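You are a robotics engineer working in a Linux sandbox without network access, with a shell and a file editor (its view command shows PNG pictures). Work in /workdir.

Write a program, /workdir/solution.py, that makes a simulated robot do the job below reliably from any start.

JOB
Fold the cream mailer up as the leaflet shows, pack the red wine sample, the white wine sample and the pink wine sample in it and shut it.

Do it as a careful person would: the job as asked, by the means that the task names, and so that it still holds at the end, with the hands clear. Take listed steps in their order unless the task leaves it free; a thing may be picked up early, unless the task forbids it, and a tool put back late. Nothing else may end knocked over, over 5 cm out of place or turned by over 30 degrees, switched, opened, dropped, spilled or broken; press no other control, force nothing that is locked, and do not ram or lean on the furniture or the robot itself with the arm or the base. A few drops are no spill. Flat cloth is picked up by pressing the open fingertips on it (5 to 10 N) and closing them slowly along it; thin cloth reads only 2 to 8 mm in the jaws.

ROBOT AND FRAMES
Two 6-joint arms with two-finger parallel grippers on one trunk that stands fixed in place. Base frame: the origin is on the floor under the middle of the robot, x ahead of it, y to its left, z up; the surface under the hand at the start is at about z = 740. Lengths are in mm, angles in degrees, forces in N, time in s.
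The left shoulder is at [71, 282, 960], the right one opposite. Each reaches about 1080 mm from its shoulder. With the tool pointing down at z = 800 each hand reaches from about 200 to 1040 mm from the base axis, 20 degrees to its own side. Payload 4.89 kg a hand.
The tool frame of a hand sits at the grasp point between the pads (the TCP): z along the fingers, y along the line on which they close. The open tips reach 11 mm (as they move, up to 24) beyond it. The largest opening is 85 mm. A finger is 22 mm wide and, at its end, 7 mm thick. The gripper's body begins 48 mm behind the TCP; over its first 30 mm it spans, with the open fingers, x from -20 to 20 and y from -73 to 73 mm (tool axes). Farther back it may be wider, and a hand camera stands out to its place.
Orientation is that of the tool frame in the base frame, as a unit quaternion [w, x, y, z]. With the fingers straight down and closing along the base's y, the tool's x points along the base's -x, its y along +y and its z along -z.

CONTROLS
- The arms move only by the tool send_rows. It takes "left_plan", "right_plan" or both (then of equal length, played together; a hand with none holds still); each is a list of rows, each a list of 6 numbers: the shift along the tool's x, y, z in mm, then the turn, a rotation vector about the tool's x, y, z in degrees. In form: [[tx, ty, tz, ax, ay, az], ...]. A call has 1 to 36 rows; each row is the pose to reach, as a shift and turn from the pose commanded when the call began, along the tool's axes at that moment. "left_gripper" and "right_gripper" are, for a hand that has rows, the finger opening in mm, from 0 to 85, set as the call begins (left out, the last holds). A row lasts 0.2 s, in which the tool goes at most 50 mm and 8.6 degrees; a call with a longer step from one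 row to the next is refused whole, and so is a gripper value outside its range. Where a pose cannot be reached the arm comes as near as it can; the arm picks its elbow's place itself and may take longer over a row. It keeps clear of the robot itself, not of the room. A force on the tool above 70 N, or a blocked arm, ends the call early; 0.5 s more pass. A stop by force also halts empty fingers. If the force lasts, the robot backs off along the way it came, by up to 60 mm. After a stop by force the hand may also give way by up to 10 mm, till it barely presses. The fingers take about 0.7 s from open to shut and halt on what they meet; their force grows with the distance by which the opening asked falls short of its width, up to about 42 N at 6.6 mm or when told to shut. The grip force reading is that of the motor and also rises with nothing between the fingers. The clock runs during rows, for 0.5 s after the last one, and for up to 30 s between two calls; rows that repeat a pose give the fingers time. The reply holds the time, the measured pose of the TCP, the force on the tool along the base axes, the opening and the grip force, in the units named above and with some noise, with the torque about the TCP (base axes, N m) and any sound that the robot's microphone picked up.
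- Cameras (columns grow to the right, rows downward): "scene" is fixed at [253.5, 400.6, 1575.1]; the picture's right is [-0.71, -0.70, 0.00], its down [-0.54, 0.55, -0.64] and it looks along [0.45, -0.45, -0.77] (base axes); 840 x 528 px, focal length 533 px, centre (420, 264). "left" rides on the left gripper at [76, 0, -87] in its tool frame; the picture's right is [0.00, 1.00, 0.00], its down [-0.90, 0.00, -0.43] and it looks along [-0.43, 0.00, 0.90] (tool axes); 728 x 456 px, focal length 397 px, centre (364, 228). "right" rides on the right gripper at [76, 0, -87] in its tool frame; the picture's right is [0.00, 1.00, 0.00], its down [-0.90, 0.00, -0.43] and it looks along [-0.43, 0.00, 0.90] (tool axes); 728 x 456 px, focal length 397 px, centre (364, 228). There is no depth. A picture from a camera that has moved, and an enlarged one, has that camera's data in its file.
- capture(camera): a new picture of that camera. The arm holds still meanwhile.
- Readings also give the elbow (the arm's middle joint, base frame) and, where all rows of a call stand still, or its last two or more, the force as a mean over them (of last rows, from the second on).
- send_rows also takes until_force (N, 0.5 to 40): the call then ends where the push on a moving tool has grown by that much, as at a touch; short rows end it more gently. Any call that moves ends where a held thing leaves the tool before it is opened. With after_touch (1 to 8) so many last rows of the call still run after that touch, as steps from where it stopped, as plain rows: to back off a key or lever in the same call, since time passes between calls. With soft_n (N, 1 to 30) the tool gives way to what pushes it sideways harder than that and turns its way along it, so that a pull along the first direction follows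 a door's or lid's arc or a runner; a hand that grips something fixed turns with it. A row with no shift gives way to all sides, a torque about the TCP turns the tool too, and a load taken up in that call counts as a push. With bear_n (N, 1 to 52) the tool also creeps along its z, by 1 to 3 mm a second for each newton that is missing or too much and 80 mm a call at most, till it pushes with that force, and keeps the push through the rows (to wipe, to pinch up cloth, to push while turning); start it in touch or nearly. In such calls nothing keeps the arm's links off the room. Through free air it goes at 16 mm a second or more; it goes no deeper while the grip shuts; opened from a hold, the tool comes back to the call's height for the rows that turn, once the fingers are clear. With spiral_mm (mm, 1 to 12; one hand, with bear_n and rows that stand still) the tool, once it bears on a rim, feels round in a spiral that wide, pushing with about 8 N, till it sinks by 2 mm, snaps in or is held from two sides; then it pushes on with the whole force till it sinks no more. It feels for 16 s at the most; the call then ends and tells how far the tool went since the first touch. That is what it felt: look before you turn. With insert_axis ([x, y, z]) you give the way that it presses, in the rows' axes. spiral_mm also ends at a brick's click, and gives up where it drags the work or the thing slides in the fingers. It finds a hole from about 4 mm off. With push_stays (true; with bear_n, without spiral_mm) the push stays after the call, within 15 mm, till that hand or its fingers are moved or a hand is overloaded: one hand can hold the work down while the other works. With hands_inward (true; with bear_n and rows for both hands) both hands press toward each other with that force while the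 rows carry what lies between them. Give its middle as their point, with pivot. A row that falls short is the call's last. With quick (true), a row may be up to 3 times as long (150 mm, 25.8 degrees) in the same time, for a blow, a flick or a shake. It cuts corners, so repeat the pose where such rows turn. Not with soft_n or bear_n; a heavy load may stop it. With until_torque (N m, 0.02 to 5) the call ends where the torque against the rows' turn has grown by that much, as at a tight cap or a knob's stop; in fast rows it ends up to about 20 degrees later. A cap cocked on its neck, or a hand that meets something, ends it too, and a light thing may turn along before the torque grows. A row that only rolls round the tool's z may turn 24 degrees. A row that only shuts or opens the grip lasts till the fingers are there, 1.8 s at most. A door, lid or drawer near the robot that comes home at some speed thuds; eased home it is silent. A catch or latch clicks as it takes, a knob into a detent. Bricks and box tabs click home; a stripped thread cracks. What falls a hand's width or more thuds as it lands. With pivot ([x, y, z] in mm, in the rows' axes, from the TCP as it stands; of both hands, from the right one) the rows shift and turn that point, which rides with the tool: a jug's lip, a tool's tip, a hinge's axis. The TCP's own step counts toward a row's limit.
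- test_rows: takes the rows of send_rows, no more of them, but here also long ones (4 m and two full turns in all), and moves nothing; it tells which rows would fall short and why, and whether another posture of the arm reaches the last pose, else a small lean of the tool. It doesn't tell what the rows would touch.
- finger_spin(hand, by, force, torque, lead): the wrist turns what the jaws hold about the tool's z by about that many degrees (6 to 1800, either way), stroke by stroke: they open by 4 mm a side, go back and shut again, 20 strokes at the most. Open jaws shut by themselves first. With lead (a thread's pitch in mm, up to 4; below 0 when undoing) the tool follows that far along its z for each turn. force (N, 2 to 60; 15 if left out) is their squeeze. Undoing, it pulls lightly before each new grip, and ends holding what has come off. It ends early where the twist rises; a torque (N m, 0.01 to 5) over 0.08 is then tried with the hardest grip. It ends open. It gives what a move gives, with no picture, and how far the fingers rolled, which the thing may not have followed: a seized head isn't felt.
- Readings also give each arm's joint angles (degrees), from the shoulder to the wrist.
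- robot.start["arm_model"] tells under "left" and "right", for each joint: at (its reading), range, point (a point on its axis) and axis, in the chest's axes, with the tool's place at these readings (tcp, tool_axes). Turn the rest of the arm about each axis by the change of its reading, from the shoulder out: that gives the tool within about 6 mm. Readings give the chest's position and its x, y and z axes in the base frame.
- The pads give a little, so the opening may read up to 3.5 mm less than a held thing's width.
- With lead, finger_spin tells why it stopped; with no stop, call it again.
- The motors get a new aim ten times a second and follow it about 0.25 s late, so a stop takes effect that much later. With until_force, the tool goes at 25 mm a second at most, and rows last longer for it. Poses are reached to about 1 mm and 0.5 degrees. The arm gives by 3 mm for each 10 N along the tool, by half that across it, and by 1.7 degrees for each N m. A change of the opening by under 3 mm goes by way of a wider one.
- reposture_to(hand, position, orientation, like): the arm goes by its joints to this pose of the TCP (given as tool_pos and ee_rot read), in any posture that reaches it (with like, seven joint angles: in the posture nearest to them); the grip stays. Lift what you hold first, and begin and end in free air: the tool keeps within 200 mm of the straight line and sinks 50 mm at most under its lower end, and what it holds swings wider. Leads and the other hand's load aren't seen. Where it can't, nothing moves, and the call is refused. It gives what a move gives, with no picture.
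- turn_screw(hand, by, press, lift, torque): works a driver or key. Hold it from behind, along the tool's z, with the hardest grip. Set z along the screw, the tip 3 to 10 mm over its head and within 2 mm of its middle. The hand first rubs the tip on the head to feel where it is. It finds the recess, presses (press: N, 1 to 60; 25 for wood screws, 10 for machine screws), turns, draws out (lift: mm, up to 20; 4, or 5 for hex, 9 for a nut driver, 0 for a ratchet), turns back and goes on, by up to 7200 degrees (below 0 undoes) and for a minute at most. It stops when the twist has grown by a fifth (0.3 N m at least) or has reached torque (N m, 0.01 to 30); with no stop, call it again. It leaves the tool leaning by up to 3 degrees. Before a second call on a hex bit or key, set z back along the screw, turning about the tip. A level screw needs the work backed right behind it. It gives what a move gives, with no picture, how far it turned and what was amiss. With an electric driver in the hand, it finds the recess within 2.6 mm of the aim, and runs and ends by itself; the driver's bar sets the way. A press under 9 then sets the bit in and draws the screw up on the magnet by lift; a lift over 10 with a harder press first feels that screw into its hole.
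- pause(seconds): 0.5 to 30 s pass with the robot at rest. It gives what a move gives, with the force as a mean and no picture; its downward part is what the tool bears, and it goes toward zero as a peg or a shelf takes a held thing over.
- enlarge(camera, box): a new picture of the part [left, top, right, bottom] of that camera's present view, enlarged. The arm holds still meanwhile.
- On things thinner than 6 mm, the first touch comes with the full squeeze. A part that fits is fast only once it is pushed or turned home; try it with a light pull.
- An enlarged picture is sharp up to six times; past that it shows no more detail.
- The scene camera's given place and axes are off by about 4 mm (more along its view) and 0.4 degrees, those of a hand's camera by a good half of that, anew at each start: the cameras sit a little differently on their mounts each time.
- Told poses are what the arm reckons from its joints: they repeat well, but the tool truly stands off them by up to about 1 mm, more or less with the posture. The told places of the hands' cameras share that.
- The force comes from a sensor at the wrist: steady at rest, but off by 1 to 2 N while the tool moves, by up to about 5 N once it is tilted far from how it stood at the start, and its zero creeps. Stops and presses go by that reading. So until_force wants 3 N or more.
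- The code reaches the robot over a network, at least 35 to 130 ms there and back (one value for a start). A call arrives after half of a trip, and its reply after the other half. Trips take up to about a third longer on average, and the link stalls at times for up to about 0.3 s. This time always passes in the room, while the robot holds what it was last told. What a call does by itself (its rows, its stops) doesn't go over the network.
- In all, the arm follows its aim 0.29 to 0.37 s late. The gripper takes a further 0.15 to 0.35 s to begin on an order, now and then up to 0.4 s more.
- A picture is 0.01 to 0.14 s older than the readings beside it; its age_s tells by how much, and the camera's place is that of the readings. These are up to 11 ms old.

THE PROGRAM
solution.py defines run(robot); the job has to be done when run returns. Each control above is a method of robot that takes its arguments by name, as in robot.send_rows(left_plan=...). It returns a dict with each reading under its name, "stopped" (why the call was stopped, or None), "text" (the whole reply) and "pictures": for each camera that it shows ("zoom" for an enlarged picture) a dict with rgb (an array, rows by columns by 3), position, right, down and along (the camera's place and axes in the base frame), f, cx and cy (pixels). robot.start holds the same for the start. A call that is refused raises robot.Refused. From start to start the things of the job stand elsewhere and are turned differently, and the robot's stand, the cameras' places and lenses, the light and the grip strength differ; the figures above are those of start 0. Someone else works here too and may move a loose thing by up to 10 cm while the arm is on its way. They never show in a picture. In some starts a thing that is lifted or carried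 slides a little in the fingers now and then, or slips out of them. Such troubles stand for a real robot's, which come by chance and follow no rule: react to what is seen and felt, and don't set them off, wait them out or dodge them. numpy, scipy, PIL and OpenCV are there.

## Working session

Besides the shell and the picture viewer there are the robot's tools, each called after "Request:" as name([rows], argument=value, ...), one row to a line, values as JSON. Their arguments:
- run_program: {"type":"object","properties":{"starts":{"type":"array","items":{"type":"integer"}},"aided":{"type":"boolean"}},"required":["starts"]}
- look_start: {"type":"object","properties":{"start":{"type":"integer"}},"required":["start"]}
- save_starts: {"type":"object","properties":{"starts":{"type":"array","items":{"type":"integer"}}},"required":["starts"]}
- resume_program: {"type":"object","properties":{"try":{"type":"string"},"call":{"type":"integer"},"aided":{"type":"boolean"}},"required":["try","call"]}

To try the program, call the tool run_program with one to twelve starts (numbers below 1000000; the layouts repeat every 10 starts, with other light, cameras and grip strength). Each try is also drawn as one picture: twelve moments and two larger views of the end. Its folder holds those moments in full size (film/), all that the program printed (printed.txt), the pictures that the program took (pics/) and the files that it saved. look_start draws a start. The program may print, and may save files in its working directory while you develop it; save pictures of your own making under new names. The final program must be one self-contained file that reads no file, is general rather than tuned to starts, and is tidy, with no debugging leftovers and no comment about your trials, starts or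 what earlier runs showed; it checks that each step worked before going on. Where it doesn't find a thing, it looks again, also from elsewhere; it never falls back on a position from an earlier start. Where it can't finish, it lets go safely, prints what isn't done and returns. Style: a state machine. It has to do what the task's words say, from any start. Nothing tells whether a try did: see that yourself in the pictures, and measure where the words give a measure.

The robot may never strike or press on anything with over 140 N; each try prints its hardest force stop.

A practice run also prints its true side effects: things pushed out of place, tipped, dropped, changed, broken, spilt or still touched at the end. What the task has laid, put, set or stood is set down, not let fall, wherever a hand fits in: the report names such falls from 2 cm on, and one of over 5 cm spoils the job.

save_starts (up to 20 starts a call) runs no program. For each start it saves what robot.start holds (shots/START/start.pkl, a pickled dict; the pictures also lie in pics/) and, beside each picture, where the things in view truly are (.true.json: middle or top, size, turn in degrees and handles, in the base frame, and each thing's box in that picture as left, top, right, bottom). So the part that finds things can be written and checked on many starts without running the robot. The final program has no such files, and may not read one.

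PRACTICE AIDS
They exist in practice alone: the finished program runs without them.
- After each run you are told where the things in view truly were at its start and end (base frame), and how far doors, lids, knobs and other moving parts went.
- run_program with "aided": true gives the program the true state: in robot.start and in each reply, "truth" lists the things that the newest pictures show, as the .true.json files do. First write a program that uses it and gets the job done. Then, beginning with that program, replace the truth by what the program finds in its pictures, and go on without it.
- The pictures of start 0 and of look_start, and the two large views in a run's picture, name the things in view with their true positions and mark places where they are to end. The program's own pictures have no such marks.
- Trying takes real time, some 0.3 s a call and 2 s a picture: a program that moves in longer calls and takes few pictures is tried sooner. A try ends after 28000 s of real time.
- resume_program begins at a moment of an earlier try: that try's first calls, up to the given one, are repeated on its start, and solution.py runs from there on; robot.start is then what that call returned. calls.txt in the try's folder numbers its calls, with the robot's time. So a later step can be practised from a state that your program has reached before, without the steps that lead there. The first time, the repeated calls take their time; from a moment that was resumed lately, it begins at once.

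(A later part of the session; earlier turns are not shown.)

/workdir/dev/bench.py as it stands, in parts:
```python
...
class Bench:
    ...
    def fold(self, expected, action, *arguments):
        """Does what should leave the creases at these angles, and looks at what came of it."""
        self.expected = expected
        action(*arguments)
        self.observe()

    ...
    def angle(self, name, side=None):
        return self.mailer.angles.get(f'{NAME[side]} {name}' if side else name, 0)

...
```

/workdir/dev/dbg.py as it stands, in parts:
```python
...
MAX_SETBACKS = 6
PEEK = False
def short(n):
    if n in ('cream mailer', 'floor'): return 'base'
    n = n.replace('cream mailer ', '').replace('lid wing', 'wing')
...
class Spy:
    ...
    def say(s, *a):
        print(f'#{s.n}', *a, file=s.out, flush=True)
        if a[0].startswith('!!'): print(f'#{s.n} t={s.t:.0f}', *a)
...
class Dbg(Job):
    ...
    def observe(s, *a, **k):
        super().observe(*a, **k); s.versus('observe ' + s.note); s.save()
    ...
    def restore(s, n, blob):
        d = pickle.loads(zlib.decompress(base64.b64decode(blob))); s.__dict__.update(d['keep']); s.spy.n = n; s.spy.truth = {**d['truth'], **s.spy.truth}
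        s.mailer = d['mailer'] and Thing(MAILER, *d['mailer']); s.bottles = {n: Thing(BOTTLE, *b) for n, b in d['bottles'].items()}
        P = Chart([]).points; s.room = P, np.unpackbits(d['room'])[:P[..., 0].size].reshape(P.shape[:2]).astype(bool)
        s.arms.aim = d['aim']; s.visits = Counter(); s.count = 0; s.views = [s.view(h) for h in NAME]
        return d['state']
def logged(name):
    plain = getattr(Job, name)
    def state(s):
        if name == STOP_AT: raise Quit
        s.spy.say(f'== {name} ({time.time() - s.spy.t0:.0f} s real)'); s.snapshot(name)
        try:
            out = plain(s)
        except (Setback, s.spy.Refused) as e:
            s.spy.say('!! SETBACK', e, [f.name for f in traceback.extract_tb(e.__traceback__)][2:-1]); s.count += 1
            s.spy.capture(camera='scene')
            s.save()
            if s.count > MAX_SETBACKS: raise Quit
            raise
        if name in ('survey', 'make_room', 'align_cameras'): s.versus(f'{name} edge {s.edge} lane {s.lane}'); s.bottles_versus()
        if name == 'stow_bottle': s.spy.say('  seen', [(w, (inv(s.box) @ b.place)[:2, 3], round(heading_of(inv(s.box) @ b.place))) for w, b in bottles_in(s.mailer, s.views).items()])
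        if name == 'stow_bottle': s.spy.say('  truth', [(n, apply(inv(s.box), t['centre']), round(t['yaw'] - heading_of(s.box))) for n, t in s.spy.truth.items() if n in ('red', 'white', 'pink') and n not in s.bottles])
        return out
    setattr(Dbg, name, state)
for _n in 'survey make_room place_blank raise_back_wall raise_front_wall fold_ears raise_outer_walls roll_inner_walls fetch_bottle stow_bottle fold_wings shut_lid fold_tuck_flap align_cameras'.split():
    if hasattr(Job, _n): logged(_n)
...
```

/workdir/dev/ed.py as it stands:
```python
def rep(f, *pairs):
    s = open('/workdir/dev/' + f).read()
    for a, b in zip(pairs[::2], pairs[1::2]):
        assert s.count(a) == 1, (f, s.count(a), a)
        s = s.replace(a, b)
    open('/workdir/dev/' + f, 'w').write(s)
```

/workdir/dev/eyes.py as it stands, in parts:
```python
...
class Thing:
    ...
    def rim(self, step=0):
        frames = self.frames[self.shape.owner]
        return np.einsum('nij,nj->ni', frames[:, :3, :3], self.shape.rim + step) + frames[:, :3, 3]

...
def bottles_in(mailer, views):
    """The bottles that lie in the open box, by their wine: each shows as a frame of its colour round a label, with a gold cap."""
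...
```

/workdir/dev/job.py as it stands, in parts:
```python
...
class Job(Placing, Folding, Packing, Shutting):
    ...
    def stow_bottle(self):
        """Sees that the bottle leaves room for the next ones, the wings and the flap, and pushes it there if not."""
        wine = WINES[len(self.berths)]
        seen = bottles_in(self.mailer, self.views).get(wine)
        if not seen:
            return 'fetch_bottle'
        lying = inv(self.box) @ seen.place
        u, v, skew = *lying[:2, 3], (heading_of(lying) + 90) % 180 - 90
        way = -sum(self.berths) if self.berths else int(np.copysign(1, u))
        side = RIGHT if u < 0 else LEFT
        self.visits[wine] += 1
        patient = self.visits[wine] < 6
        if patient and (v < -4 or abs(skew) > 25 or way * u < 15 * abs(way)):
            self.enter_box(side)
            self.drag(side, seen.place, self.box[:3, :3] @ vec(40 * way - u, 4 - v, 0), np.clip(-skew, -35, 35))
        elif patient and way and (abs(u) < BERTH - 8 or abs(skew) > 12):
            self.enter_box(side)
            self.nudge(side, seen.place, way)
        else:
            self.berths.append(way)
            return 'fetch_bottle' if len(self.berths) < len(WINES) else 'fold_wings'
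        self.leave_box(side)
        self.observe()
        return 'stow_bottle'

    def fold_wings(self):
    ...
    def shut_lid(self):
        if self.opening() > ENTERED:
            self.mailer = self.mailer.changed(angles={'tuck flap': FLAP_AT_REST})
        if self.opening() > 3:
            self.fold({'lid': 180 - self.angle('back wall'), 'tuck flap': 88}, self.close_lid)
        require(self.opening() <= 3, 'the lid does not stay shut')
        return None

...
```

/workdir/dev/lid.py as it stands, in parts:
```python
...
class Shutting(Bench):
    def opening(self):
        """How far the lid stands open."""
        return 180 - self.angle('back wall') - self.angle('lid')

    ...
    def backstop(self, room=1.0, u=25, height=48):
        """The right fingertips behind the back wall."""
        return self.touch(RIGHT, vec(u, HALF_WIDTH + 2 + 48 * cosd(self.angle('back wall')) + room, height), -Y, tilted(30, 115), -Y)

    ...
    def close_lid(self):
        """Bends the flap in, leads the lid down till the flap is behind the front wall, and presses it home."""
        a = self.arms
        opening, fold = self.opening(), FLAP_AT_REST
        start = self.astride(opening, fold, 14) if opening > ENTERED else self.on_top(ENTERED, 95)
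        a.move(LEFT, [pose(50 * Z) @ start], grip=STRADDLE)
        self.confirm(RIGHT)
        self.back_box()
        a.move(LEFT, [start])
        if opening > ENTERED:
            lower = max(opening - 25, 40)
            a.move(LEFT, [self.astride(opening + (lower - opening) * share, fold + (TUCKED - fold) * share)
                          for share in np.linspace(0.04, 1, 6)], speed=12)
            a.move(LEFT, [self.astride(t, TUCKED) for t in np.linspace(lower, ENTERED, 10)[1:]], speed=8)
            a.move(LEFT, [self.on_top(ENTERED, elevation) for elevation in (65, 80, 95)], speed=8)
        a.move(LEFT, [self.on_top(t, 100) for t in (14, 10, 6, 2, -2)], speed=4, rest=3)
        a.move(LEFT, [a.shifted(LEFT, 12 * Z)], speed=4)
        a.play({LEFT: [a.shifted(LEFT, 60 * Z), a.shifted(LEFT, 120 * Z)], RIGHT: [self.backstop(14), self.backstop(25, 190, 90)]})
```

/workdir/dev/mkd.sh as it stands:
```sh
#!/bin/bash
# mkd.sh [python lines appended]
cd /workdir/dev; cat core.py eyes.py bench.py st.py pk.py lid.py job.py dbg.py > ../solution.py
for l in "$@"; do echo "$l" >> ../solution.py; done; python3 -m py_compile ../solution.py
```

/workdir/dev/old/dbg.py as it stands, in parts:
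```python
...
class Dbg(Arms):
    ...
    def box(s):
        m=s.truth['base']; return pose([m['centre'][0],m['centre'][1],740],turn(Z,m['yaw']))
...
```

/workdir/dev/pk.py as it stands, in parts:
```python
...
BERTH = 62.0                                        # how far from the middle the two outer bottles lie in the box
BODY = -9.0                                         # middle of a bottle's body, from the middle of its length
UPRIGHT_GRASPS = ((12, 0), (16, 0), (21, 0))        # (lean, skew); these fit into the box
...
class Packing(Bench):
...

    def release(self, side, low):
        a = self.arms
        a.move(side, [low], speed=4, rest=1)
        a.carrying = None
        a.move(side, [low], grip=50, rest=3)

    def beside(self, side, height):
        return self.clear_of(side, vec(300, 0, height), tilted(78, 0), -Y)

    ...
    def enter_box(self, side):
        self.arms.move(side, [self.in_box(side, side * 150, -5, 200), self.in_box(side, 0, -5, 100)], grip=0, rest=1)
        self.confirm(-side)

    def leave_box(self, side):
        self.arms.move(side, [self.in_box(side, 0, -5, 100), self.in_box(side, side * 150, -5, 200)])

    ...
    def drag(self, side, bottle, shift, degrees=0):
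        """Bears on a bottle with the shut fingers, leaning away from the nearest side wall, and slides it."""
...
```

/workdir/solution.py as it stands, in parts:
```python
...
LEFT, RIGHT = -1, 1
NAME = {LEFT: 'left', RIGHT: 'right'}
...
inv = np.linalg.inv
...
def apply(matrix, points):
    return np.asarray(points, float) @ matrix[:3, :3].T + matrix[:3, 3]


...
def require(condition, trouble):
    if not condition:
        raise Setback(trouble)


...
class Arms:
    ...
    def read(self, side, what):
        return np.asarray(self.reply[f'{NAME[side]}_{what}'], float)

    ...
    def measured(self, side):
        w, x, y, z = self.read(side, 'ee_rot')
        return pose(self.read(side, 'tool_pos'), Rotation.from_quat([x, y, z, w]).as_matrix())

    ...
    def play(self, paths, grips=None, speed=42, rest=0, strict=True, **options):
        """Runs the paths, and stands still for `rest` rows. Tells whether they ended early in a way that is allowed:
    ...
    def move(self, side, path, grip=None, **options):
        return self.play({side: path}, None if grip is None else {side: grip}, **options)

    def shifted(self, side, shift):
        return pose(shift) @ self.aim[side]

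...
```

View /workdir/runs/053_start103/pics/354_right.png

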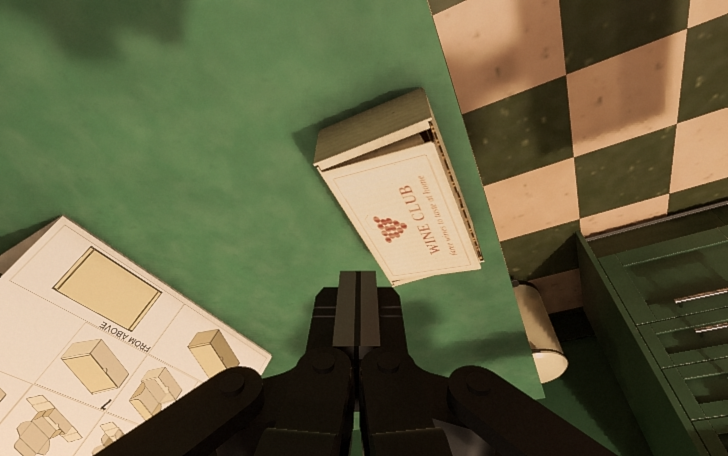

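```bash
cd /workdir/dev; python3 - <<'E'
from ed import rep
rep('pk.py', '''    def release(self, side, low):
        a = self.arms
        a.move(side, [low], speed=4, rest=1)
        a.carrying = None
        a.move(side, [low], grip=50, rest=3)
''', '''    def release(self, side, low):
        """Sets the bottle down. The grip is eased first, so that the fingers don't spring out against its neighbours."""
        a = self.arms
        a.move(side, [low], speed=4, rest=1)
        a.carrying = None
        for gap in (44, 49):
            a.move(side, [low], grip=gap, rest=3)
''', '''BODY = -9.0 ''', '''CLEAR_OF_WINGS = 88.5                               # and how far out their sides may be
BODY = -9.0 ''')
rep('lid.py', '''        a.move(LEFT, [a.shifted(LEFT, 12 * Z)], speed=4)
        a.play({LEFT: [a.shifted(LEFT, 60 * Z), a.shifted(LEFT, 120 * Z)], RIGHT: [self.backstop(14), self.backstop(25, 190, 90)]})
''', '''        resistance = a.read(LEFT, 'force')[2]
        a.move(LEFT, [a.shifted(LEFT, 12 * Z)], speed=4)
        a.play({LEFT: [a.shifted(LEFT, 60 * Z), a.shifted(LEFT, 120 * Z)], RIGHT: [self.backstop(14), self.backstop(25, 190, 90)]})
        require(resistance < 15, 'something keeps the lid from shutting')
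''')
rep('job.py', '''else 'fold_wings'
        self.leave_box(side)
        self.observe()
        return 'stow_bottle'
''', '''else 'clear_sides'
        self.leave_box(side)
        self.observe()
        return 'stow_bottle'

    def clear_sides(self):
        """Slides inward a bottle that lies where a wing will come down."""
        for bottle in bottles_in(self.mailer, self.views).values():
            u, v, _ = apply(inv(self.box), bottle.rim()).T
            outermost = max(u[abs(v) < 35], key=abs, default=0)
            if abs(outermost) > CLEAR_OF_WINGS and self.visits['clear_sides'] < 5:
                side = RIGHT if outermost < 0 else LEFT
                self.enter_box(side)
                self.drag(side, bottle.place, self.box[:3, 0] * side * (abs(outermost) - 78))
                self.leave_box(side)
                self.observe()
                return 'clear_sides'
        return 'fold_wings'
''', '''        if self.opening() > 3:
            self.fold({'lid': 180 - self.angle('back wall'), 'tuck flap': 88}, self.close_lid)
''', '''        self.fold({'lid': 180 - self.angle('back wall'), 'tuck flap': 88}, self.close_lid)
''')
rep('dbg.py', "stow_bottle fold_wings", "stow_bottle clear_sides fold_wings",
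 "        return d['state']\n", "        if FOREIGN:\n            s.arms.aim = {h: s.arms.measured(h) for h in NAME}; s.observe(); return FOREIGN\n        return d['state']\n",
 "PEEK = False\n", "PEEK = False\nFOREIGN = None\n",
 "if name == 'stow_bottle': s.spy.say('  seen'", "if name in ('stow_bottle', 'clear_sides'): s.spy.say('  seen'",
 "if name == 'stow_bottle': s.spy.say('  truth'", "if name in ('stow_bottle', 'clear_sides'): s.spy.say('  truth'")
E
./mkd.sh "$(python3 res.py 054_start103 282)" "FOREIGN='clear_sides'"; tail -c 200 ../solution.py
```

```text
xEt422TKoclVc6cVGi+tdp8E0mF1qCDcXwUGmfMKD4NMioaI7WjePARsxOfPGy2q80ssneVjV35gzbYYB5MOKbZlYXCDnbFY/p9sUrbB8hojOJNe+H+QTjFYxIKCFRc/4GhLwg76XpYSQ5BKfiBAT4kFvKBYR8NNU2nl/wL/9OwyQ==')
FOREIGN='clear_sides'
```

Request:
resume_program(try="053_start103", call=254, aided=true)

```text
start 103: the program ran to its end; ended at 640 s after 77 calls; force stops 0; side effects: none; picture: runs/058_start103/film.png
truly, at the start (base frame, mm): cream mailer middle [714.0, 83.0, 741.0], turned -84.0 degrees; red wine sample middle [801.0, 374.0, 748.0], turned -155.0 degrees; cream mailer inside top [718.0, 84.0, 743.0], turned -84.0 degrees; white wine sample middle [1004.0, 289.0, 748.0], turned -152.0 degrees; pink wine sample middle [980.0, -104.0, 748.0], turned -32.0 degrees; cream mailer right inner wall middle [737.0, -123.0, 741.0], turned to 0.0 degrees (shut 90.0, open 0.0); cream mailer left front ear middle [611.0, 198.0, 741.0], turned to -0.0 degrees (shut 90.0, open 0.0); cream mailer right wall top middle [734.0, -88.0, 741.0], turned to 0.0 degrees (shut 90.0, open 0.0); cream mailer right front ear middle [639.0, -52.0, 741.0], turned to -0.0 degrees (shut 90.0, open 0.0); cream mailer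 right outer wall middle [730.0, -52.0, 741.0], turned to -0.0 degrees (shut 90.0, open 0.0); cream mailer left inner wall middle [691.0, 289.0, 741.0], turned to 0.0 degrees (shut 90.0, open 0.0); cream mailer left wall top middle [695.0, 254.0, 741.0], turned to 0.0 degrees (shut 90.0, open 0.0); cream mailer left outer wall middle [699.0, 218.0, 741.0], turned to -0.0 degrees (shut 90.0, open 0.0); cream mailer right back ear middle [818.0, -32.0, 741.0], turned to 0.0 degrees (shut 90.0, open 0.0); cream mailer front wall middle [624.0, 73.0, 741.0], turned to 0.0 degrees (shut 90.0, open 0.0); cream mailer left back ear middle [789.0, 218.0, 741.0], turned to 0.0 degrees (shut 90.0, open 0.0)
truly, at the end (base frame, mm): cream mailer left wall top middle [696.0, 119.0, 807.0], turned to 87.9 degrees (shut 90.0, open 0.0); cream mailer right wall top middle [695.0, -82.0, 807.0], turned to 84.0 degrees (shut 90.0, open 0.0); cream mailer left lid wing middle [699.0, 111.0, 781.0], turned to 89.1 degrees (shut 90.0, open 0.0); cream mailer right lid wing middle [698.0, -74.0, 781.0], turned to 89.1 degrees (shut 90.0, open 0.0); cream mailer left outer wall middle [696.0, 122.0, 774.0], turned to 89.6 degrees (shut 90.0, open 0.0); cream mailer right outer wall middle [695.0, -85.0, 774.0], turned to 89.6 degrees (shut 90.0, open 0.0); cream mailer left inner wall middle [696.0, 115.0, 775.0], turned to 91.5 degrees (shut 90.0, open 0.0); cream mailer right inner wall middle [695.0, -78.0, 775.0], turned to 95.3 degrees (shut 90.0, open 0.0); cream mailer lid middle [698.0, 18.0, 805.0], turned to 92.6 degrees (shut 90.0, open 0.0); cream mailer tuck flap middle [641.0, 19.0, 774.0], turned to 86.9 degrees (shut 90.0, open 0.0); cream mailer front wall middle [637.0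, 19.0, 774.0], turned to 90.6 degrees (shut 90.0, open 0.0); cream mailer back wall middle [754.0, 18.0, 774.0], turned to 89.1 degrees (shut 90.0, open 0.0)
truly, parts that move: cream mailer right inner wall turns from 90 (shut) to 0 (open) degrees: 0 at the start, 0 to 95.3 on the way, 95.3 at the end; cream mailer left front ear turns from 90 (shut) to 0 (open) degrees: -0 at the start, -0 to -0 on the way, -0 at the end; cream mailer right wall top turns from 90 (shut) to 0 (open) degrees: 0 at the start, 0 to 84.1 on the way, 84 at the end; cream mailer right front ear turns from 90 (shut) to 0 (open) degrees: -0 at the start, -0 to -0 on the way, -0 at the end; cream mailer right outer wall turns from 90 (shut) to 0 (open) degrees: -0 at the start, -0 to 89.6 on the way, 89.6 at the end; cream mailer left inner wall turns from 90 (shut) to 0 (open) degrees: 0 at the start, 0 to 91.5 on the way, 91.5 at the end; cream mailer left wall top turns from 90 (shut) to 0 (open) degrees: 0 at the start, 0 to 87.9 on the way, 87.9 at the end; cream mailer left outer wall turns from 90 (shut) to 0 (open) degrees: -0 at the start, -0 to 89.6 on the way, 89.6 at the end
The mailer is folded, packed and shut.
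```

```bash
cd /workdir/dev; grep "==\|seen\|truth\| drag \|observe s" ../runs/058_start103/trace.txt | cut -c1-210 | head -34; grep " close_lid " ../runs/058_start103/trace.txt | tail -3 | head -1 | cut -c1-90
```

```text
#287 observe s376 0.7s box [692.5  18.4] -89.1 err [-1.5  0.4] -0.1 bw=84/84 fw=92/91 lbe=90/90 lfe=90/90 liw=89/92 low=87/90 lwt=91/88 rbe=90/90 rfe=90/90 riw=89/95 row=90/90 rwt=91/84
#287 == clear_sides (7 s real)
#290 t=498 drag | l*[65.2 -7.9 46.5] F[0.2 0.2 0.4] g0.0 | r[187.9 -28.4 309.8] F[ 1.1 -1.2  0.3] g0.0 
#291 t=500 drag | l*[64.8 -7.6 20.8] F[-0.4 -0.1  1.5] g0.0 | r[187.9 -28.4 309.7] F[ 1.8 -1.5  0.7] g0.0 ["stopped in row 1 (left hand): the force on the tool changed by as much as was asked; the commanded pos
#292 t=502 drag | l*[55.1 -5.8 20.6] F[ 2.6 -1.2  5.9] g0.0 | r[187.9 -28.5 309.8] F[ 1.6 -1.2  0.9] g0.0 
#293 t=504 drag | l*[ 54.   -5.8 110.2] F[-0.2 -0.6 -0.1] g0.0 | r[187.9 -28.3 309.7] F[ 1.9 -1.2  0.6] g0.0 
#297 observe s369 0.9s box [693.   18.5] -89.0 err [-1.   0.5] 0.0 bw=84/84 fw=93/91 lbe=90/90 lfe=90/90 liw=89/92 low=88/90 lwt=91/88 rbe=90/90 rfe=90/90 riw=89/95 row=91/90 rwt=91/84
#297   seen [('red', array([54.,  5.]), 0), ('pink', array([-2.,  3.]), 0), ('white', array([-67.,   3.]), -4)]
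#297   truth [('red', array([56.6,  4. , 11. ]), 0), ('white', array([-67.5,   2.3,  11. ]), 0), ('pink', array([-0.5,  1.1, 11. ]), 0)]
#297 == clear_sides (36 s real)
#300 t=517 drag | l[-190.3  -27.2  310.1] F[-0.1 -0.4 -0.2] g0.0 | r*[-67.3  -5.6  45.8] F[ 1.1 -1.2  0.3] g0.0 
#301 t=519 drag | l[-190.3  -27.2  310. ] F[-0.3 -0.4 -0.4] g0.0 | r*[-67.1  -5.4  20.6] F[ 1.5 -1.8  1.2] g0.0 ["stopped in row 1 (right hand): the force on the tool changed by as much as was asked; the comman
#302 t=521 drag | l[-190.2  -27.3  310.1] F[-0.2  0.4 -0.3] g0.0 | r*[-55.6  -5.7  20.4] F[-1.4 -0.1  6.2] g0.0 
#303 t=523 drag | l[-190.3  -27.1  310. ] F[-0.3  0.  -0.4] g0.0 | r*[-54.1  -6.8 109.4] F[ 0.7 -1.2 -1.1] g0.0 
#307 observe s375 0.7s box [692.8  18.7] -89.0 err [-1.2  0.7] 0.0 bw=84/84 fw=93/91 lbe=90/90 lfe=90/90 liw=89/92 low=87/90 lwt=91/88 rbe=90/90 rfe=90/90 riw=89/95 row=90/90 rwt=91/84
#307   seen [('pink', array([-2.,  2.]), 0), ('white', array([-56.,   3.]), 0), ('red', array([54.,  5.]), 0)]
#307   truth [('red', array([56.7,  4.2, 11. ]), 0), ('white', array([-54.3,   1.2,  11. ]), 0), ('pink', array([-0.3,  1.3, 11. ]), 0)]
#307 == clear_sides (66 s real)
#307   seen [('pink', array([-2.,  2.]), 0), ('white', array([-56.,   3.]), 0), ('red', array([54.,  5.]), 0)]
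#307   truth [('red', array([56.7,  4.2, 11. ]), 0), ('white', array([-54.3,   1.2,  11. ]), 0), ('pink', array([-0.3,  1.3, 11. ]), 0)]
#307 == fold_wings (68 s real)
#319 observe s382 1.1s box [693.2  19.6] -89.0 err [-0.8  0.6] 0.0 bw=84/84 fw=93/91 lbe=90/90 lfe=90/90 liw=89/92 low=87/90 lw=82/86 lwt=91/88 rbe=90/90 rfe=90/90 riw=89/95 row=90/90 rwt=91/84
#331 observe s417 1.4s box [692.1  19.3] -89.4 err [-0.9  1.3] -0.4 bw=84/84 fw=93/91 lbe=90/90 lfe=90/90 liw=89/92 low=88/90 lw=82/86 lwt=91/88 rbe=90/90 rfe=90/90 riw=89/95 row=90/90 rw=86/87 rwt=91/84
#331 == fold_tuck_flap (171 s real)
#344 observe s424 1.1s box [692.2  19.4] -90.0 err [-0.8  0.4] -0.0 bw=85/84 fw=93/91 lbe=90/90 lfe=90/90 liw=89/92 low=87/90 lw=82/86 lwt=91/88 rbe=90/90 rfe=90/90 riw=89/95 row=90/90 rw=86/87 rwt=91/84 tf=46/
#344 == shut_lid (226 s real)
#359 observe s403 1.3s box [694.2  18.8] -90.2 err [-0.8  0.8] -0.2 bw=87/89 fw=93/91 lbe=90/90 lfe=90/90 lid=96/93 liw=89/92 low=86/90 lw=82/89 lwt=91/88 rbe=90/90 rfe=90/90 riw=89/95 row=90/90 rw=86/89 rwt=91
#354 t=633 close_lid | l*[  0.4 -42.   68.9] F[ 0.3 -0.5  2.8] g31.8 | r[21.6 75.7 45.8] F
```

```bash
cd /workdir/dev; ./mk.sh core.py eyes.py bench.py st.py pk.py lid.py job.py; cp ../solution.py old/solution_v59.py; grep -c "DEBUG\|pickle" ../solution.py; grep -n -B1 -A2 "^CLEAR_OF" ../solution.py
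```

```text
0
946-BERTH = 62.0                                        # how far from the middle the two outer bottles lie in the box
947:CLEAR_OF_WINGS = 88.5                               # and how far out their sides may be
948-BODY = -9.0                                         # middle of a bottle's body, from the middle of its length
949-UPRIGHT_GRASPS = ((12, 0), (16, 0), (21, 0))        # (lean, skew); these fit into the box
```

Request:
run_program(starts=[115,116,117,118,119,110,111,112,113,114], aided=false)

```text
start 115: the program ran to its end; ended at 668 s after 371 calls; force stops 0; side effects: none; picture: runs/059_start115/film.png
truly, at the start (base frame, mm): cream mailer middle [861.0, -40.0, 741.0], turned 129.0 degrees; red wine sample middle [803.0, 346.0, 748.0], turned 163.0 degrees; cream mailer inside top [858.0, -42.0, 743.0], turned 129.0 degrees; white wine sample middle [1100.0, 302.0, 748.0], turned 71.0 degrees; pink wine sample middle [822.0, -421.0, 748.0], turned -74.0 degrees; cream mailer tuck flap middle [654.0, -208.0, 741.0], turned to -0.0 degrees (shut 90.0, open 0.0); cream mailer left lid wing middle [794.0, -244.0, 741.0], turned to 0.0 degrees (shut 90.0, open 0.0); cream mailer lid middle [721.0, -154.0, 741.0], turned to -0.0 degrees (shut 90.0, open 0.0); cream mailer right lid wing middle [647.0, -64.0, 741.0], turned to 0.0 degrees (shut 90.0, open 0.0); cream mailer right inner wall middle [730.0, 121.0, 741.0], turned to 0.0 degrees (shut 90.0, open 0.0); cream mailer left back ear middle [871.0, -194.0, 741.0], turned to 0.0 degrees (shut 90.0, open 0.0); cream mailer back wall middle [790.0, -97.0, 741.0], turned to -0.0 degrees (shut 90.0, open 0.0); cream mailer right wall top middle [752.0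, 94.0, 741.0], turned to 0.0 degrees (shut 90.0, open 0.0); cream mailer right outer wall middle [775.0, 66.0, 741.0], turned to -0.0 degrees (shut 90.0, open 0.0); cream mailer right back ear middle [712.0, 1.0, 741.0], turned to 0.0 degrees (shut 90.0, open 0.0); cream mailer left outer wall middle [947.0, -145.0, 741.0], turned to -0.0 degrees (shut 90.0, open 0.0)
truly, at the end (base frame, mm): cream mailer left wall top middle [730.0, 87.0, 806.0], turned to 90.8 degrees (shut 90.0, open 0.0); cream mailer right wall top middle [732.0, -113.0, 806.0], turned to 92.4 degrees (shut 90.0, open 0.0); cream mailer left lid wing middle [732.0, 79.0, 781.0], turned to 89.1 degrees (shut 90.0, open 0.0); cream mailer right lid wing middle [734.0, -106.0, 781.0], turned to 89.1 degrees (shut 90.0, open 0.0); cream mailer right outer wall middle [732.0, -117.0, 774.0], turned to 89.6 degrees (shut 90.0, open 0.0); cream mailer left outer wall middle [730.0, 90.0, 774.0], turned to 89.6 degrees (shut 90.0, open 0.0); cream mailer left inner wall middle [730.0, 83.0, 774.0], turned to 88.5 degrees (shut 90.0, open 0.0); cream mailer right inner wall middle [732.0, -110.0, 774.0], turned to 86.9 degrees (shut 90.0, open 0.0); cream mailer lid middle [733.0, -13.0, 805.0], turned to 91.9 degrees (shut 90.0, open 0.0); cream mailer tuck flap middle [676.0, -14.0, 774.0], turned to 87.7 degrees (shut 90.0, open 0.0); cream mailer front wall middle [673.0, -14.0, 774.0], turned to 90.6 degrees (shut 90.0, open 0.0); cream mailer back wall middle [790.0, -13.0, 774.0], turned to 89.7 degrees (shut 90.0, open 0.0)
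truly, parts that move: cream mailer tuck flap turns from 90 (shut) to 0 (open) degrees: -0 at the start, -0.6 to 116.4 on the way, 87.7 at the end; cream mailer left lid wing turns from 90 (shut) to 0 (open) degrees: 0 at the start, 0 to 166.5 on the way, 89.1 at the end; cream mailer lid turns from 90 (shut) to 0 (open) degrees: -0 at the start, -1.6 to 91.9 on the way, 91.9 at the end; cream mailer right lid wing turns from 90 (shut) to 0 (open) degrees: 0 at the start, -0.4 to 167.6 on the way, 89.1 at the end; cream mailer right inner wall turns from 90 (shut) to 0 (open) degrees: 0 at the start, 0 to 107.2 on the way, 86.9 at the end; cream mailer left back ear turns from 90 (shut) to 0 (open) degrees: 0 at the start, -0.4 to 154.3 on the way, 89.5 at the end; cream mailer back wall turns from 90 (shut) to 0 (open) degrees: -0 at the start, -0 to 134.4 on the way, 89.7 at the end; cream mailer right wall top turns from 90 (shut) to 0 (open) degrees: 0 at the start, 0 to 99.2 on the way, 92.4 at the end
The mailer is folded, packed and shut.

start 116: the program ran to its end; ended at 631 s after 346 calls; force stops 0; side effects: none; picture: runs/059_start116/film.png
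truly, at the start (base frame, mm): cream mailer middle [754.0, 69.0, 741.0], turned -52.0 degrees; red wine sample middle [709.0, 401.0, 748.0], turned -114.0 degrees; cream mailer inside top [757.0, 72.0, 743.0], turned -52.0 degrees; white wine sample middle [888.0, 410.0, 748.0], turned -69.0 degrees; pink wine sample middle [749.0, -397.0, 748.0], turned 177.0 degrees; cream mailer left inner wall middle [626.0, 232.0, 741.0], turned to 0.0 degrees (shut 90.0, open 0.0); cream mailer left wall top middle [647.0, 204.0, 741.0], turned to -0.0 degrees (shut 90.0, open 0.0); cream mailer left outer wall middle [670.0, 176.0, 741.0], turned to -0.0 degrees (shut 90.0, open 0.0); cream mailer left back ear middle [746.0, 224.0, 741.0], turned to 0.0 degrees (shut 90.0, open 0.0); cream mailer left front ear middle [605.0, 113.0, 741.0], turned to -0.0 degrees (shut 90.0, open 0.0); cream mailer right front ear middle [761.0, -85.0, 741.0], turned to -0.0 degrees (shut 90.0, open 0.0); cream mailer left lid wing middle [824.0, 272.0, 741.0], turned to 0.0 degrees (shut 90.0, open 0.0); cream mailer front wall middle [683.0, 13.0, 741.0], turned to 0.0 degrees (shut 90.0, open 0.0); cream mailer right inner wall middle [882.0, -94.0, 741.0], turned to 0.0 degrees (shut 90.0, open 0.0); cream mailer right wall top middle [860.0, -66.0, 741.0], turned to 0.0 degrees (shut 90.0, open 0.0); cream mailer back wall middle [825.0, 126.0, 741.0], turned to -0.0 degrees (shut 90.0, open 0.0)
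truly, at the end (base frame, mm): cream mailer left wall top middle [688.0, 120.0, 807.0], turned to 89.8 degrees (shut 90.0, open 0.0); cream mailer right wall top middle [692.0, -81.0, 807.0], turned to 90.3 degrees (shut 90.0, open 0.0); cream mailer left lid wing middle [690.0, 112.0, 781.0], turned to 89.1 degrees (shut 90.0, open 0.0); cream mailer right lid wing middle [694.0, -73.0, 781.0], turned to 89.1 degrees (shut 90.0, open 0.0); cream mailer left outer wall middle [688.0, 123.0, 774.0], turned to 89.6 degrees (shut 90.0, open 0.0); cream mailer right outer wall middle [692.0, -84.0, 774.0], turned to 89.6 degrees (shut 90.0, open 0.0); cream mailer left inner wall middle [688.0, 116.0, 775.0], turned to 89.6 degrees (shut 90.0, open 0.0); cream mailer right inner wall middle [691.0, -77.0, 774.0], turned to 89.1 degrees (shut 90.0, open 0.0); cream mailer lid middle [692.0, 20.0, 805.0], turned to 92.1 degrees (shut 90.0, open 0.0); cream mailer tuck flap middle [635.0, 19.0, 774.0], turned to 87.4 degrees (shut 90.0, open 0.0); cream mailer front wall middle [632.0, 19.0, 774.0], turned to 90.8 degrees (shut 90.0, open 0.0); cream mailer back wall middle [748.0, 21.0, 774.0], turned to 89.5 degrees (shut 90.0, open 0.0)
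truly, parts that move: cream mailer left inner wall turns from 90 (shut) to 0 (open) degrees: 0 at the start, 0 to 109.2 on the way, 89.6 at the end; cream mailer left wall top turns from 90 (shut) to 0 (open) degrees: -0 at the start, -0 to 91.4 on the way, 89.8 at the end; cream mailer left outer wall turns from 90 (shut) to 0 (open) degrees: -0 at the start, -0 to 93.8 on the way, 89.6 at the end; cream mailer left back ear turns from 90 (shut) to 0 (open) degrees: 0 at the start, -1.3 to 154.5 on the way, 89.5 at the end; cream mailer left front ear turns from 90 (shut) to 0 (open) degrees: -0 at the start, -2.8 to 160.8 on the way, 89.5 at the end; cream mailer right front ear turns from 90 (shut) to 0 (open) degrees: -0 at the start, -2.8 to 159.3 on the way, 89.5 at the end; cream mailer left lid wing turns from 90 (shut) to 0 (open) degrees: 0 at the start, 0 to 168.4 on the way, 89.1 at the end; cream mailer front wall turns from 90 (shut) to 0 (open) degrees: 0 at the start, 0 to 136 on the way, 90.8 at the end
fetch_bottle: the white wine is not where it was
The mailer is folded, packed and shut.

start 117: the program ran to its end; ended at 594 s after 334 calls; force stops 0; side effects: none; picture: runs/059_start117/film.png
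truly, at the start (base frame, mm): cream mailer middle [740.0, -12.0, 741.0], turned -75.0 degrees; red wine sample middle [933.0, 243.0, 748.0], turned 167.0 degrees; cream mailer inside top [744.0, -11.0, 743.0], turned -75.0 degrees; white wine sample middle [753.0, 427.0, 748.0], turned 102.0 degrees; pink wine sample middle [780.0, -322.0, 748.0], turned -84.0 degrees; cream mailer right front ear middle [685.0, -156.0, 741.0], turned to -0.0 degrees (shut 90.0, open 0.0); cream mailer right inner wall middle [792.0, -212.0, 741.0], turned to 0.0 degrees (shut 90.0, open 0.0); cream mailer right wall top middle [783.0, -178.0, 741.0], turned to 0.0 degrees (shut 90.0, open 0.0); cream mailer right outer wall middle [774.0, -143.0, 741.0], turned to -0.0 degrees (shut 90.0, open 0.0); cream mailer front wall middle [652.0, -35.0, 741.0], turned to 0.0 degrees (shut 90.0, open 0.0); cream mailer left inner wall middle [687.0, 189.0, 741.0], turned to 0.0 degrees (shut 90.0, open 0.0); cream mailer left wall top middle [696.0, 155.0, 741.0], turned to 0.0 degrees (shut 90.0, open 0.0); cream mailer right back ear middle [858.0, -111.0, 741.0], turned to 0.0 degrees (shut 90.0, open 0.0); cream mailer left outer wall middle [705.0, 120.0, 741.0], turned to -0.0 degrees (shut 90.0, open 0.0); cream mailer left front ear middle [621.0, 88.0, 741.0], turned to -0.0 degrees (shut 90.0, open 0.0); cream mailer left back ear middle [795.0, 133.0, 741.0], turned to 0.0 degrees (shut 90.0, open 0.0)
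truly, at the end (base frame, mm): cream mailer left wall top middle [693.0, 81.0, 807.0], turned to 87.1 degrees (shut 90.0, open 0.0); cream mailer right wall top middle [697.0, -120.0, 807.0], turned to 89.2 degrees (shut 90.0, open 0.0); cream mailer left lid wing middle [697.0, 73.0, 780.0], turned to 89.1 degrees (shut 90.0, open 0.0); cream mailer right lid wing middle [700.0, -112.0, 780.0], turned to 89.1 degrees (shut 90.0, open 0.0); cream mailer left outer wall middle [693.0, 84.0, 774.0], turned to 89.6 degrees (shut 90.0, open 0.0); cream mailer right outer wall middle [697.0, -123.0, 774.0], turned to 89.6 degrees (shut 90.0, open 0.0); cream mailer left inner wall middle [693.0, 77.0, 775.0], turned to 92.3 degrees (shut 90.0, open 0.0); cream mailer right inner wall middle [697.0, -116.0, 775.0], turned to 90.1 degrees (shut 90.0, open 0.0); cream mailer lid middle [698.0, -19.0, 805.0], turned to 93.0 degrees (shut 90.0, open 0.0); cream mailer front wall middle [637.0, -21.0, 774.0], turned to 90.6 degrees (shut 90.0, open 0.0); cream mailer tuck flap middle [640.0, -20.0, 774.0], turned to 86.4 degrees (shut 90.0, open 0.0); cream mailer back wall middle [754.0, -18.0, 774.0], turned to 88.9 degrees (shut 90.0, open 0.0)
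truly, parts that move: cream mailer right front ear turns from 90 (shut) to 0 (open) degrees: -0 at the start, -4 to 159.2 on the way, 89.5 at the end; cream mailer right inner wall turns from 90 (shut) to 0 (open) degrees: 0 at the start, 0 to 109.8 on the way, 90.1 at the end; cream mailer right wall top turns from 90 (shut) to 0 (open) degrees: 0 at the start, 0 to 90.9 on the way, 89.2 at the end; cream mailer right outer wall turns from 90 (shut) to 0 (open) degrees: -0 at the start, -0 to 92.6 on the way, 89.6 at the end; cream mailer front wall turns from 90 (shut) to 0 (open) degrees: 0 at the start, 0 to 136.9 on the way, 90.6 at the end; cream mailer left inner wall turns from 90 (shut) to 0 (open) degrees: 0 at the start, 0 to 110.4 on the way, 92.3 at the end; cream mailer left wall top turns from 90 (shut) to 0 (open) degrees: 0 at the start, 0 to 99.3 on the way, 87.1 at the end; cream mailer right back ear turns from 90 (shut) to 0 (open) degrees: 0 at the start, -0.7 to 156.5 on the way, 89.5 at the end
The mailer is folded, packed and shut.

start 118: the program ran to its end; ended at 624 s after 338 calls; force stops 0; side effects: none; picture: runs/059_start118/film.png
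truly, at the start (base frame, mm): cream mailer middle [724.0, -12.0, 741.0], turned -71.0 degrees; red wine sample middle [803.0, 294.0, 748.0], turned 35.0 degrees; cream mailer inside top [728.0, -11.0, 743.0], turned -71.0 degrees; white wine sample middle [664.0, 323.0, 748.0], turned -63.0 degrees; pink wine sample middle [703.0, -400.0, 748.0], turned 3.0 degrees; cream mailer right front ear middle [681.0, -160.0, 741.0], turned to -0.0 degrees (shut 90.0, open 0.0); cream mailer right inner wall middle [792.0, -208.0, 741.0], turned to 0.0 degrees (shut 90.0, open 0.0); cream mailer right wall top middle [780.0, -174.0, 741.0], turned to 0.0 degrees (shut 90.0, open 0.0); cream mailer left inner wall middle [657.0, 184.0, 741.0], turned to 0.0 degrees (shut 90.0, open 0.0); cream mailer right outer wall middle [769.0, -141.0, 741.0], turned to -0.0 degrees (shut 90.0, open 0.0); cream mailer left wall top middle [668.0, 150.0, 741.0], turned to 0.0 degrees (shut 90.0, open 0.0); cream mailer left outer wall middle [680.0, 117.0, 741.0], turned to -0.0 degrees (shut 90.0, open 0.0); cream mailer left front ear middle [598.0, 78.0, 741.0], turned to -0.0 degrees (shut 90.0, open 0.0); cream mailer left back ear middle [768.0, 136.0, 741.0], turned to 0.0 degrees (shut 90.0, open 0.0); cream mailer right back ear middle [850.0, -102.0, 741.0], turned to 0.0 degrees (shut 90.0, open 0.0); cream mailer front wall middle [638.0, -42.0, 741.0], turned to 0.0 degrees (shut 90.0, open 0.0)
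truly, at the end (base frame, mm): cream mailer middle [697.0, -2.0, 741.0], turned -89.0 degrees; cream mailer left wall top middle [695.0, 99.0, 806.0], turned to 92.7 degrees (shut 90.0, open 0.0); cream mailer right wall top middle [700.0, -102.0, 806.0], turned to 93.0 degrees (shut 90.0, open 0.0); cream mailer left lid wing middle [698.0, 91.0, 781.0], turned to 89.1 degrees (shut 90.0, open 0.0); cream mailer right lid wing middle [703.0, -94.0, 781.0], turned to 89.1 degrees (shut 90.0, open 0.0); cream mailer right front ear middle [666.0, -103.0, 774.0], turned to 89.5 degrees (shut 90.0, open 0.0); cream mailer left front ear middle [661.0, 98.0, 774.0], turned to 89.5 degrees (shut 90.0, open 0.0); cream mailer left outer wall middle [695.0, 102.0, 774.0], turned to 89.6 degrees (shut 90.0, open 0.0); cream mailer right outer wall middle [700.0, -105.0, 774.0], turned to 89.6 degrees (shut 90.0, open 0.0); cream mailer left inner wall middle [695.0, 95.0, 774.0], turned to 86.7 degrees (shut 90.0, open 0.0); cream mailer right inner wall middle [700.0, -98.0, 774.0], turned to 86.4 degrees (shut 90.0, open 0.0); cream mailer lid middle [700.0, -1.0, 805.0], turned to 92.5 degrees (shut 90.0, open 0.0); cream mailer tuck flap middle [643.0, -3.0, 774.0], turned to 86.8 degrees (shut 90.0, open 0.0); cream mailer front wall middle [637.0, -3.0, 774.0], turned to 86.8 degrees (shut 90.0, open 0.0); cream mailer back wall middle [756.0, 0.0, 774.0], turned to 89.0 degrees (shut 90.0, open 0.0)
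truly, parts that move: cream mailer right front ear turns from 90 (shut) to 0 (open) degrees: -0 at the start, -5.3 to 156.9 on the way, 89.5 at the end; cream mailer right inner wall turns from 90 (shut) to 0 (open) degrees: 0 at the start, 0 to 109.5 on the way, 86.4 at the end; cream mailer right wall top turns from 90 (shut) to 0 (open) degrees: 0 at the start, 0 to 99.4 on the way, 93 at the end; cream mailer left inner wall turns from 90 (shut) to 0 (open) degrees: 0 at the start, 0 to 106.3 on the way, 86.7 at the end; cream mailer right outer wall turns from 90 (shut) to 0 (open) degrees: -0 at the start, -0 to 92.5 on the way, 89.6 at the end; cream mailer left wall top turns from 90 (shut) to 0 (open) degrees: 0 at the start, 0 to 99.3 on the way, 92.7 at the end; cream mailer left outer wall turns from 90 (shut) to 0 (open) degrees: -0 at the start, -0 to 93.2 on the way, 89.6 at the end; cream mailer left front ear turns from 90 (shut) to 0 (open) degrees: -0 at the start, -5.3 to 160.1 on the way, 89.5 at the end
The mailer is folded, packed and shut.

start 119: the program ran to its end; ended at 652 s after 348 calls; force stops 0; side effects: none; picture: runs/059_start119/film.png
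truly, at the start (base frame, mm): cream mailer middle [836.0, 54.0, 741.0], turned 55.0 degrees; red wine sample middle [878.0, 386.0, 748.0], turned 83.0 degrees; cream mailer inside top [832.0, 56.0, 743.0], turned 55.0 degrees; white wine sample middle [773.0, 548.0, 748.0], turned 139.0 degrees; pink wine sample middle [780.0, -266.0, 748.0], turned 85.0 degrees; cream mailer right lid wing middle [753.0, 253.0, 741.0], turned to 0.0 degrees (shut 90.0, open 0.0); cream mailer left lid wing middle [621.0, 62.0, 741.0], turned to 0.0 degrees (shut 90.0, open 0.0); cream mailer left back ear middle [690.0, 2.0, 741.0], turned to 0.0 degrees (shut 90.0, open 0.0); cream mailer left inner wall middle [718.0, -116.0, 741.0], turned to 0.0 degrees (shut 90.0, open 0.0); cream mailer tuck flap middle [617.0, 206.0, 741.0], turned to -0.0 degrees (shut 90.0, open 0.0); cream mailer left wall top middle [738.0, -87.0, 741.0], turned to 0.0 degrees (shut 90.0, open 0.0); cream mailer lid middle [687.0, 157.0, 741.0], turned to -0.0 degrees (shut 90.0, open 0.0); cream mailer left outer wall middle [758.0, -58.0, 741.0], turned to -0.0 degrees (shut 90.0, open 0.0); cream mailer right back ear middle [834.0, 209.0, 741.0], turned to 0.0 degrees (shut 90.0, open 0.0); cream mailer back wall middle [761.0, 106.0, 741.0], turned to -0.0 degrees (shut 90.0, open 0.0); cream mailer left front ear middle [838.0, -101.0, 741.0], turned to -0.0 degrees (shut 90.0, open 0.0)
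truly, at the end (base frame, mm): cream mailer left wall top middle [691.0, 111.0, 807.0], turned to 85.2 degrees (shut 90.0, open 0.0); cream mailer right wall top middle [693.0, -89.0, 807.0], turned to 89.0 degrees (shut 90.0, open 0.0); cream mailer left lid wing middle [694.0, 103.0, 782.0], turned to 89.0 degrees (shut 90.0, open 0.0); cream mailer right lid wing middle [696.0, -81.0, 782.0], turned to 89.0 degrees (shut 90.0, open 0.0); cream mailer right outer wall middle [693.0, -93.0, 774.0], turned to 89.6 degrees (shut 90.0, open 0.0); cream mailer left outer wall middle [691.0, 114.0, 774.0], turned to 89.6 degrees (shut 90.0, open 0.0); cream mailer left inner wall middle [691.0, 107.0, 775.0], turned to 94.1 degrees (shut 90.0, open 0.0); cream mailer right inner wall middle [693.0, -85.0, 775.0], turned to 90.4 degrees (shut 90.0, open 0.0); cream mailer lid middle [695.0, 11.0, 806.0], turned to 91.7 degrees (shut 90.0, open 0.0); cream mailer tuck flap middle [638.0, 10.0, 776.0], turned to 87.8 degrees (shut 90.0, open 0.0); cream mailer front wall middle [634.0, 10.0, 774.0], turned to 90.7 degrees (shut 90.0, open 0.0); cream mailer back wall middle [752.0, 11.0, 774.0], turned to 89.0 degrees (shut 90.0, open 0.0)
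truly, parts that move: cream mailer right lid wing turns from 90 (shut) to 0 (open) degrees: 0 at the start, 0 to 166.9 on the way, 89 at the end; cream mailer left lid wing turns from 90 (shut) to 0 (open) degrees: 0 at the start, 0 to 167.3 on the way, 89 at the end; cream mailer left back ear turns from 90 (shut) to 0 (open) degrees: 0 at the start, -1.3 to 152.8 on the way, 89.5 at the end; cream mailer left inner wall turns from 90 (shut) to 0 (open) degrees: 0 at the start, 0 to 110.7 on the way, 94.1 at the end; cream mailer tuck flap turns from 90 (shut) to 0 (open) degrees: -0 at the start, -0.7 to 118.9 on the way, 87.8 at the end; cream mailer left wall top turns from 90 (shut) to 0 (open) degrees: 0 at the start, 0 to 99 on the way, 85.2 at the end; cream mailer lid turns from 90 (shut) to 0 (open) degrees: -0 at the start, -2.3 to 91.7 on the way, 91.7 at the end; cream mailer left outer wall turns from 90 (shut) to 0 (open) degrees: -0 at the start, -0 to 92.8 on the way, 89.6 at the end
The mailer is folded, packed and shut.

start 110: the program ran to its end; ended at 600 s after 318 calls; force stops 0; side effects: none; picture: runs/059_start110/film.png
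truly, at the start (base frame, mm): cream mailer middle [753.0, -89.0, 741.0], turned -110.0 degrees; red wine sample middle [688.0, 323.0, 748.0], turned -172.0 degrees; cream mailer inside top [756.0, -90.0, 743.0], turned -110.0 degrees; white wine sample middle [891.0, 257.0, 748.0], turned -151.0 degrees; pink wine sample middle [807.0, -398.0, 748.0], turned 158.0 degrees; cream mailer right wall top middle [694.0, -250.0, 741.0], turned to 0.0 degrees (shut 90.0, open 0.0); cream mailer right inner wall middle [681.0, -283.0, 741.0], turned to 0.0 degrees (shut 90.0, open 0.0); cream mailer right outer wall middle [706.0, -217.0, 741.0], turned to -0.0 degrees (shut 90.0, open 0.0); cream mailer right front ear middle [625.0, -176.0, 741.0], turned to -0.0 degrees (shut 90.0, open 0.0); cream mailer right back ear middle [793.0, -238.0, 741.0], turned to 0.0 degrees (shut 90.0, open 0.0); cream mailer front wall middle [667.0, -58.0, 741.0], turned to 0.0 degrees (shut 90.0, open 0.0); cream mailer left front ear middle [712.0, 60.0, 741.0], turned to -0.0 degrees (shut 90.0, open 0.0); cream mailer back wall middle [838.0, -120.0, 741.0], turned to -0.0 degrees (shut 90.0, open 0.0); cream mailer right lid wing middle [883.0, -260.0, 741.0], turned to 0.0 degrees (shut 90.0, open 0.0); cream mailer left inner wall middle [824.0, 106.0, 741.0], turned to 0.0 degrees (shut 90.0, open 0.0); cream mailer left wall top middle [812.0, 72.0, 741.0], turned to 0.0 degrees (shut 90.0, open 0.0)
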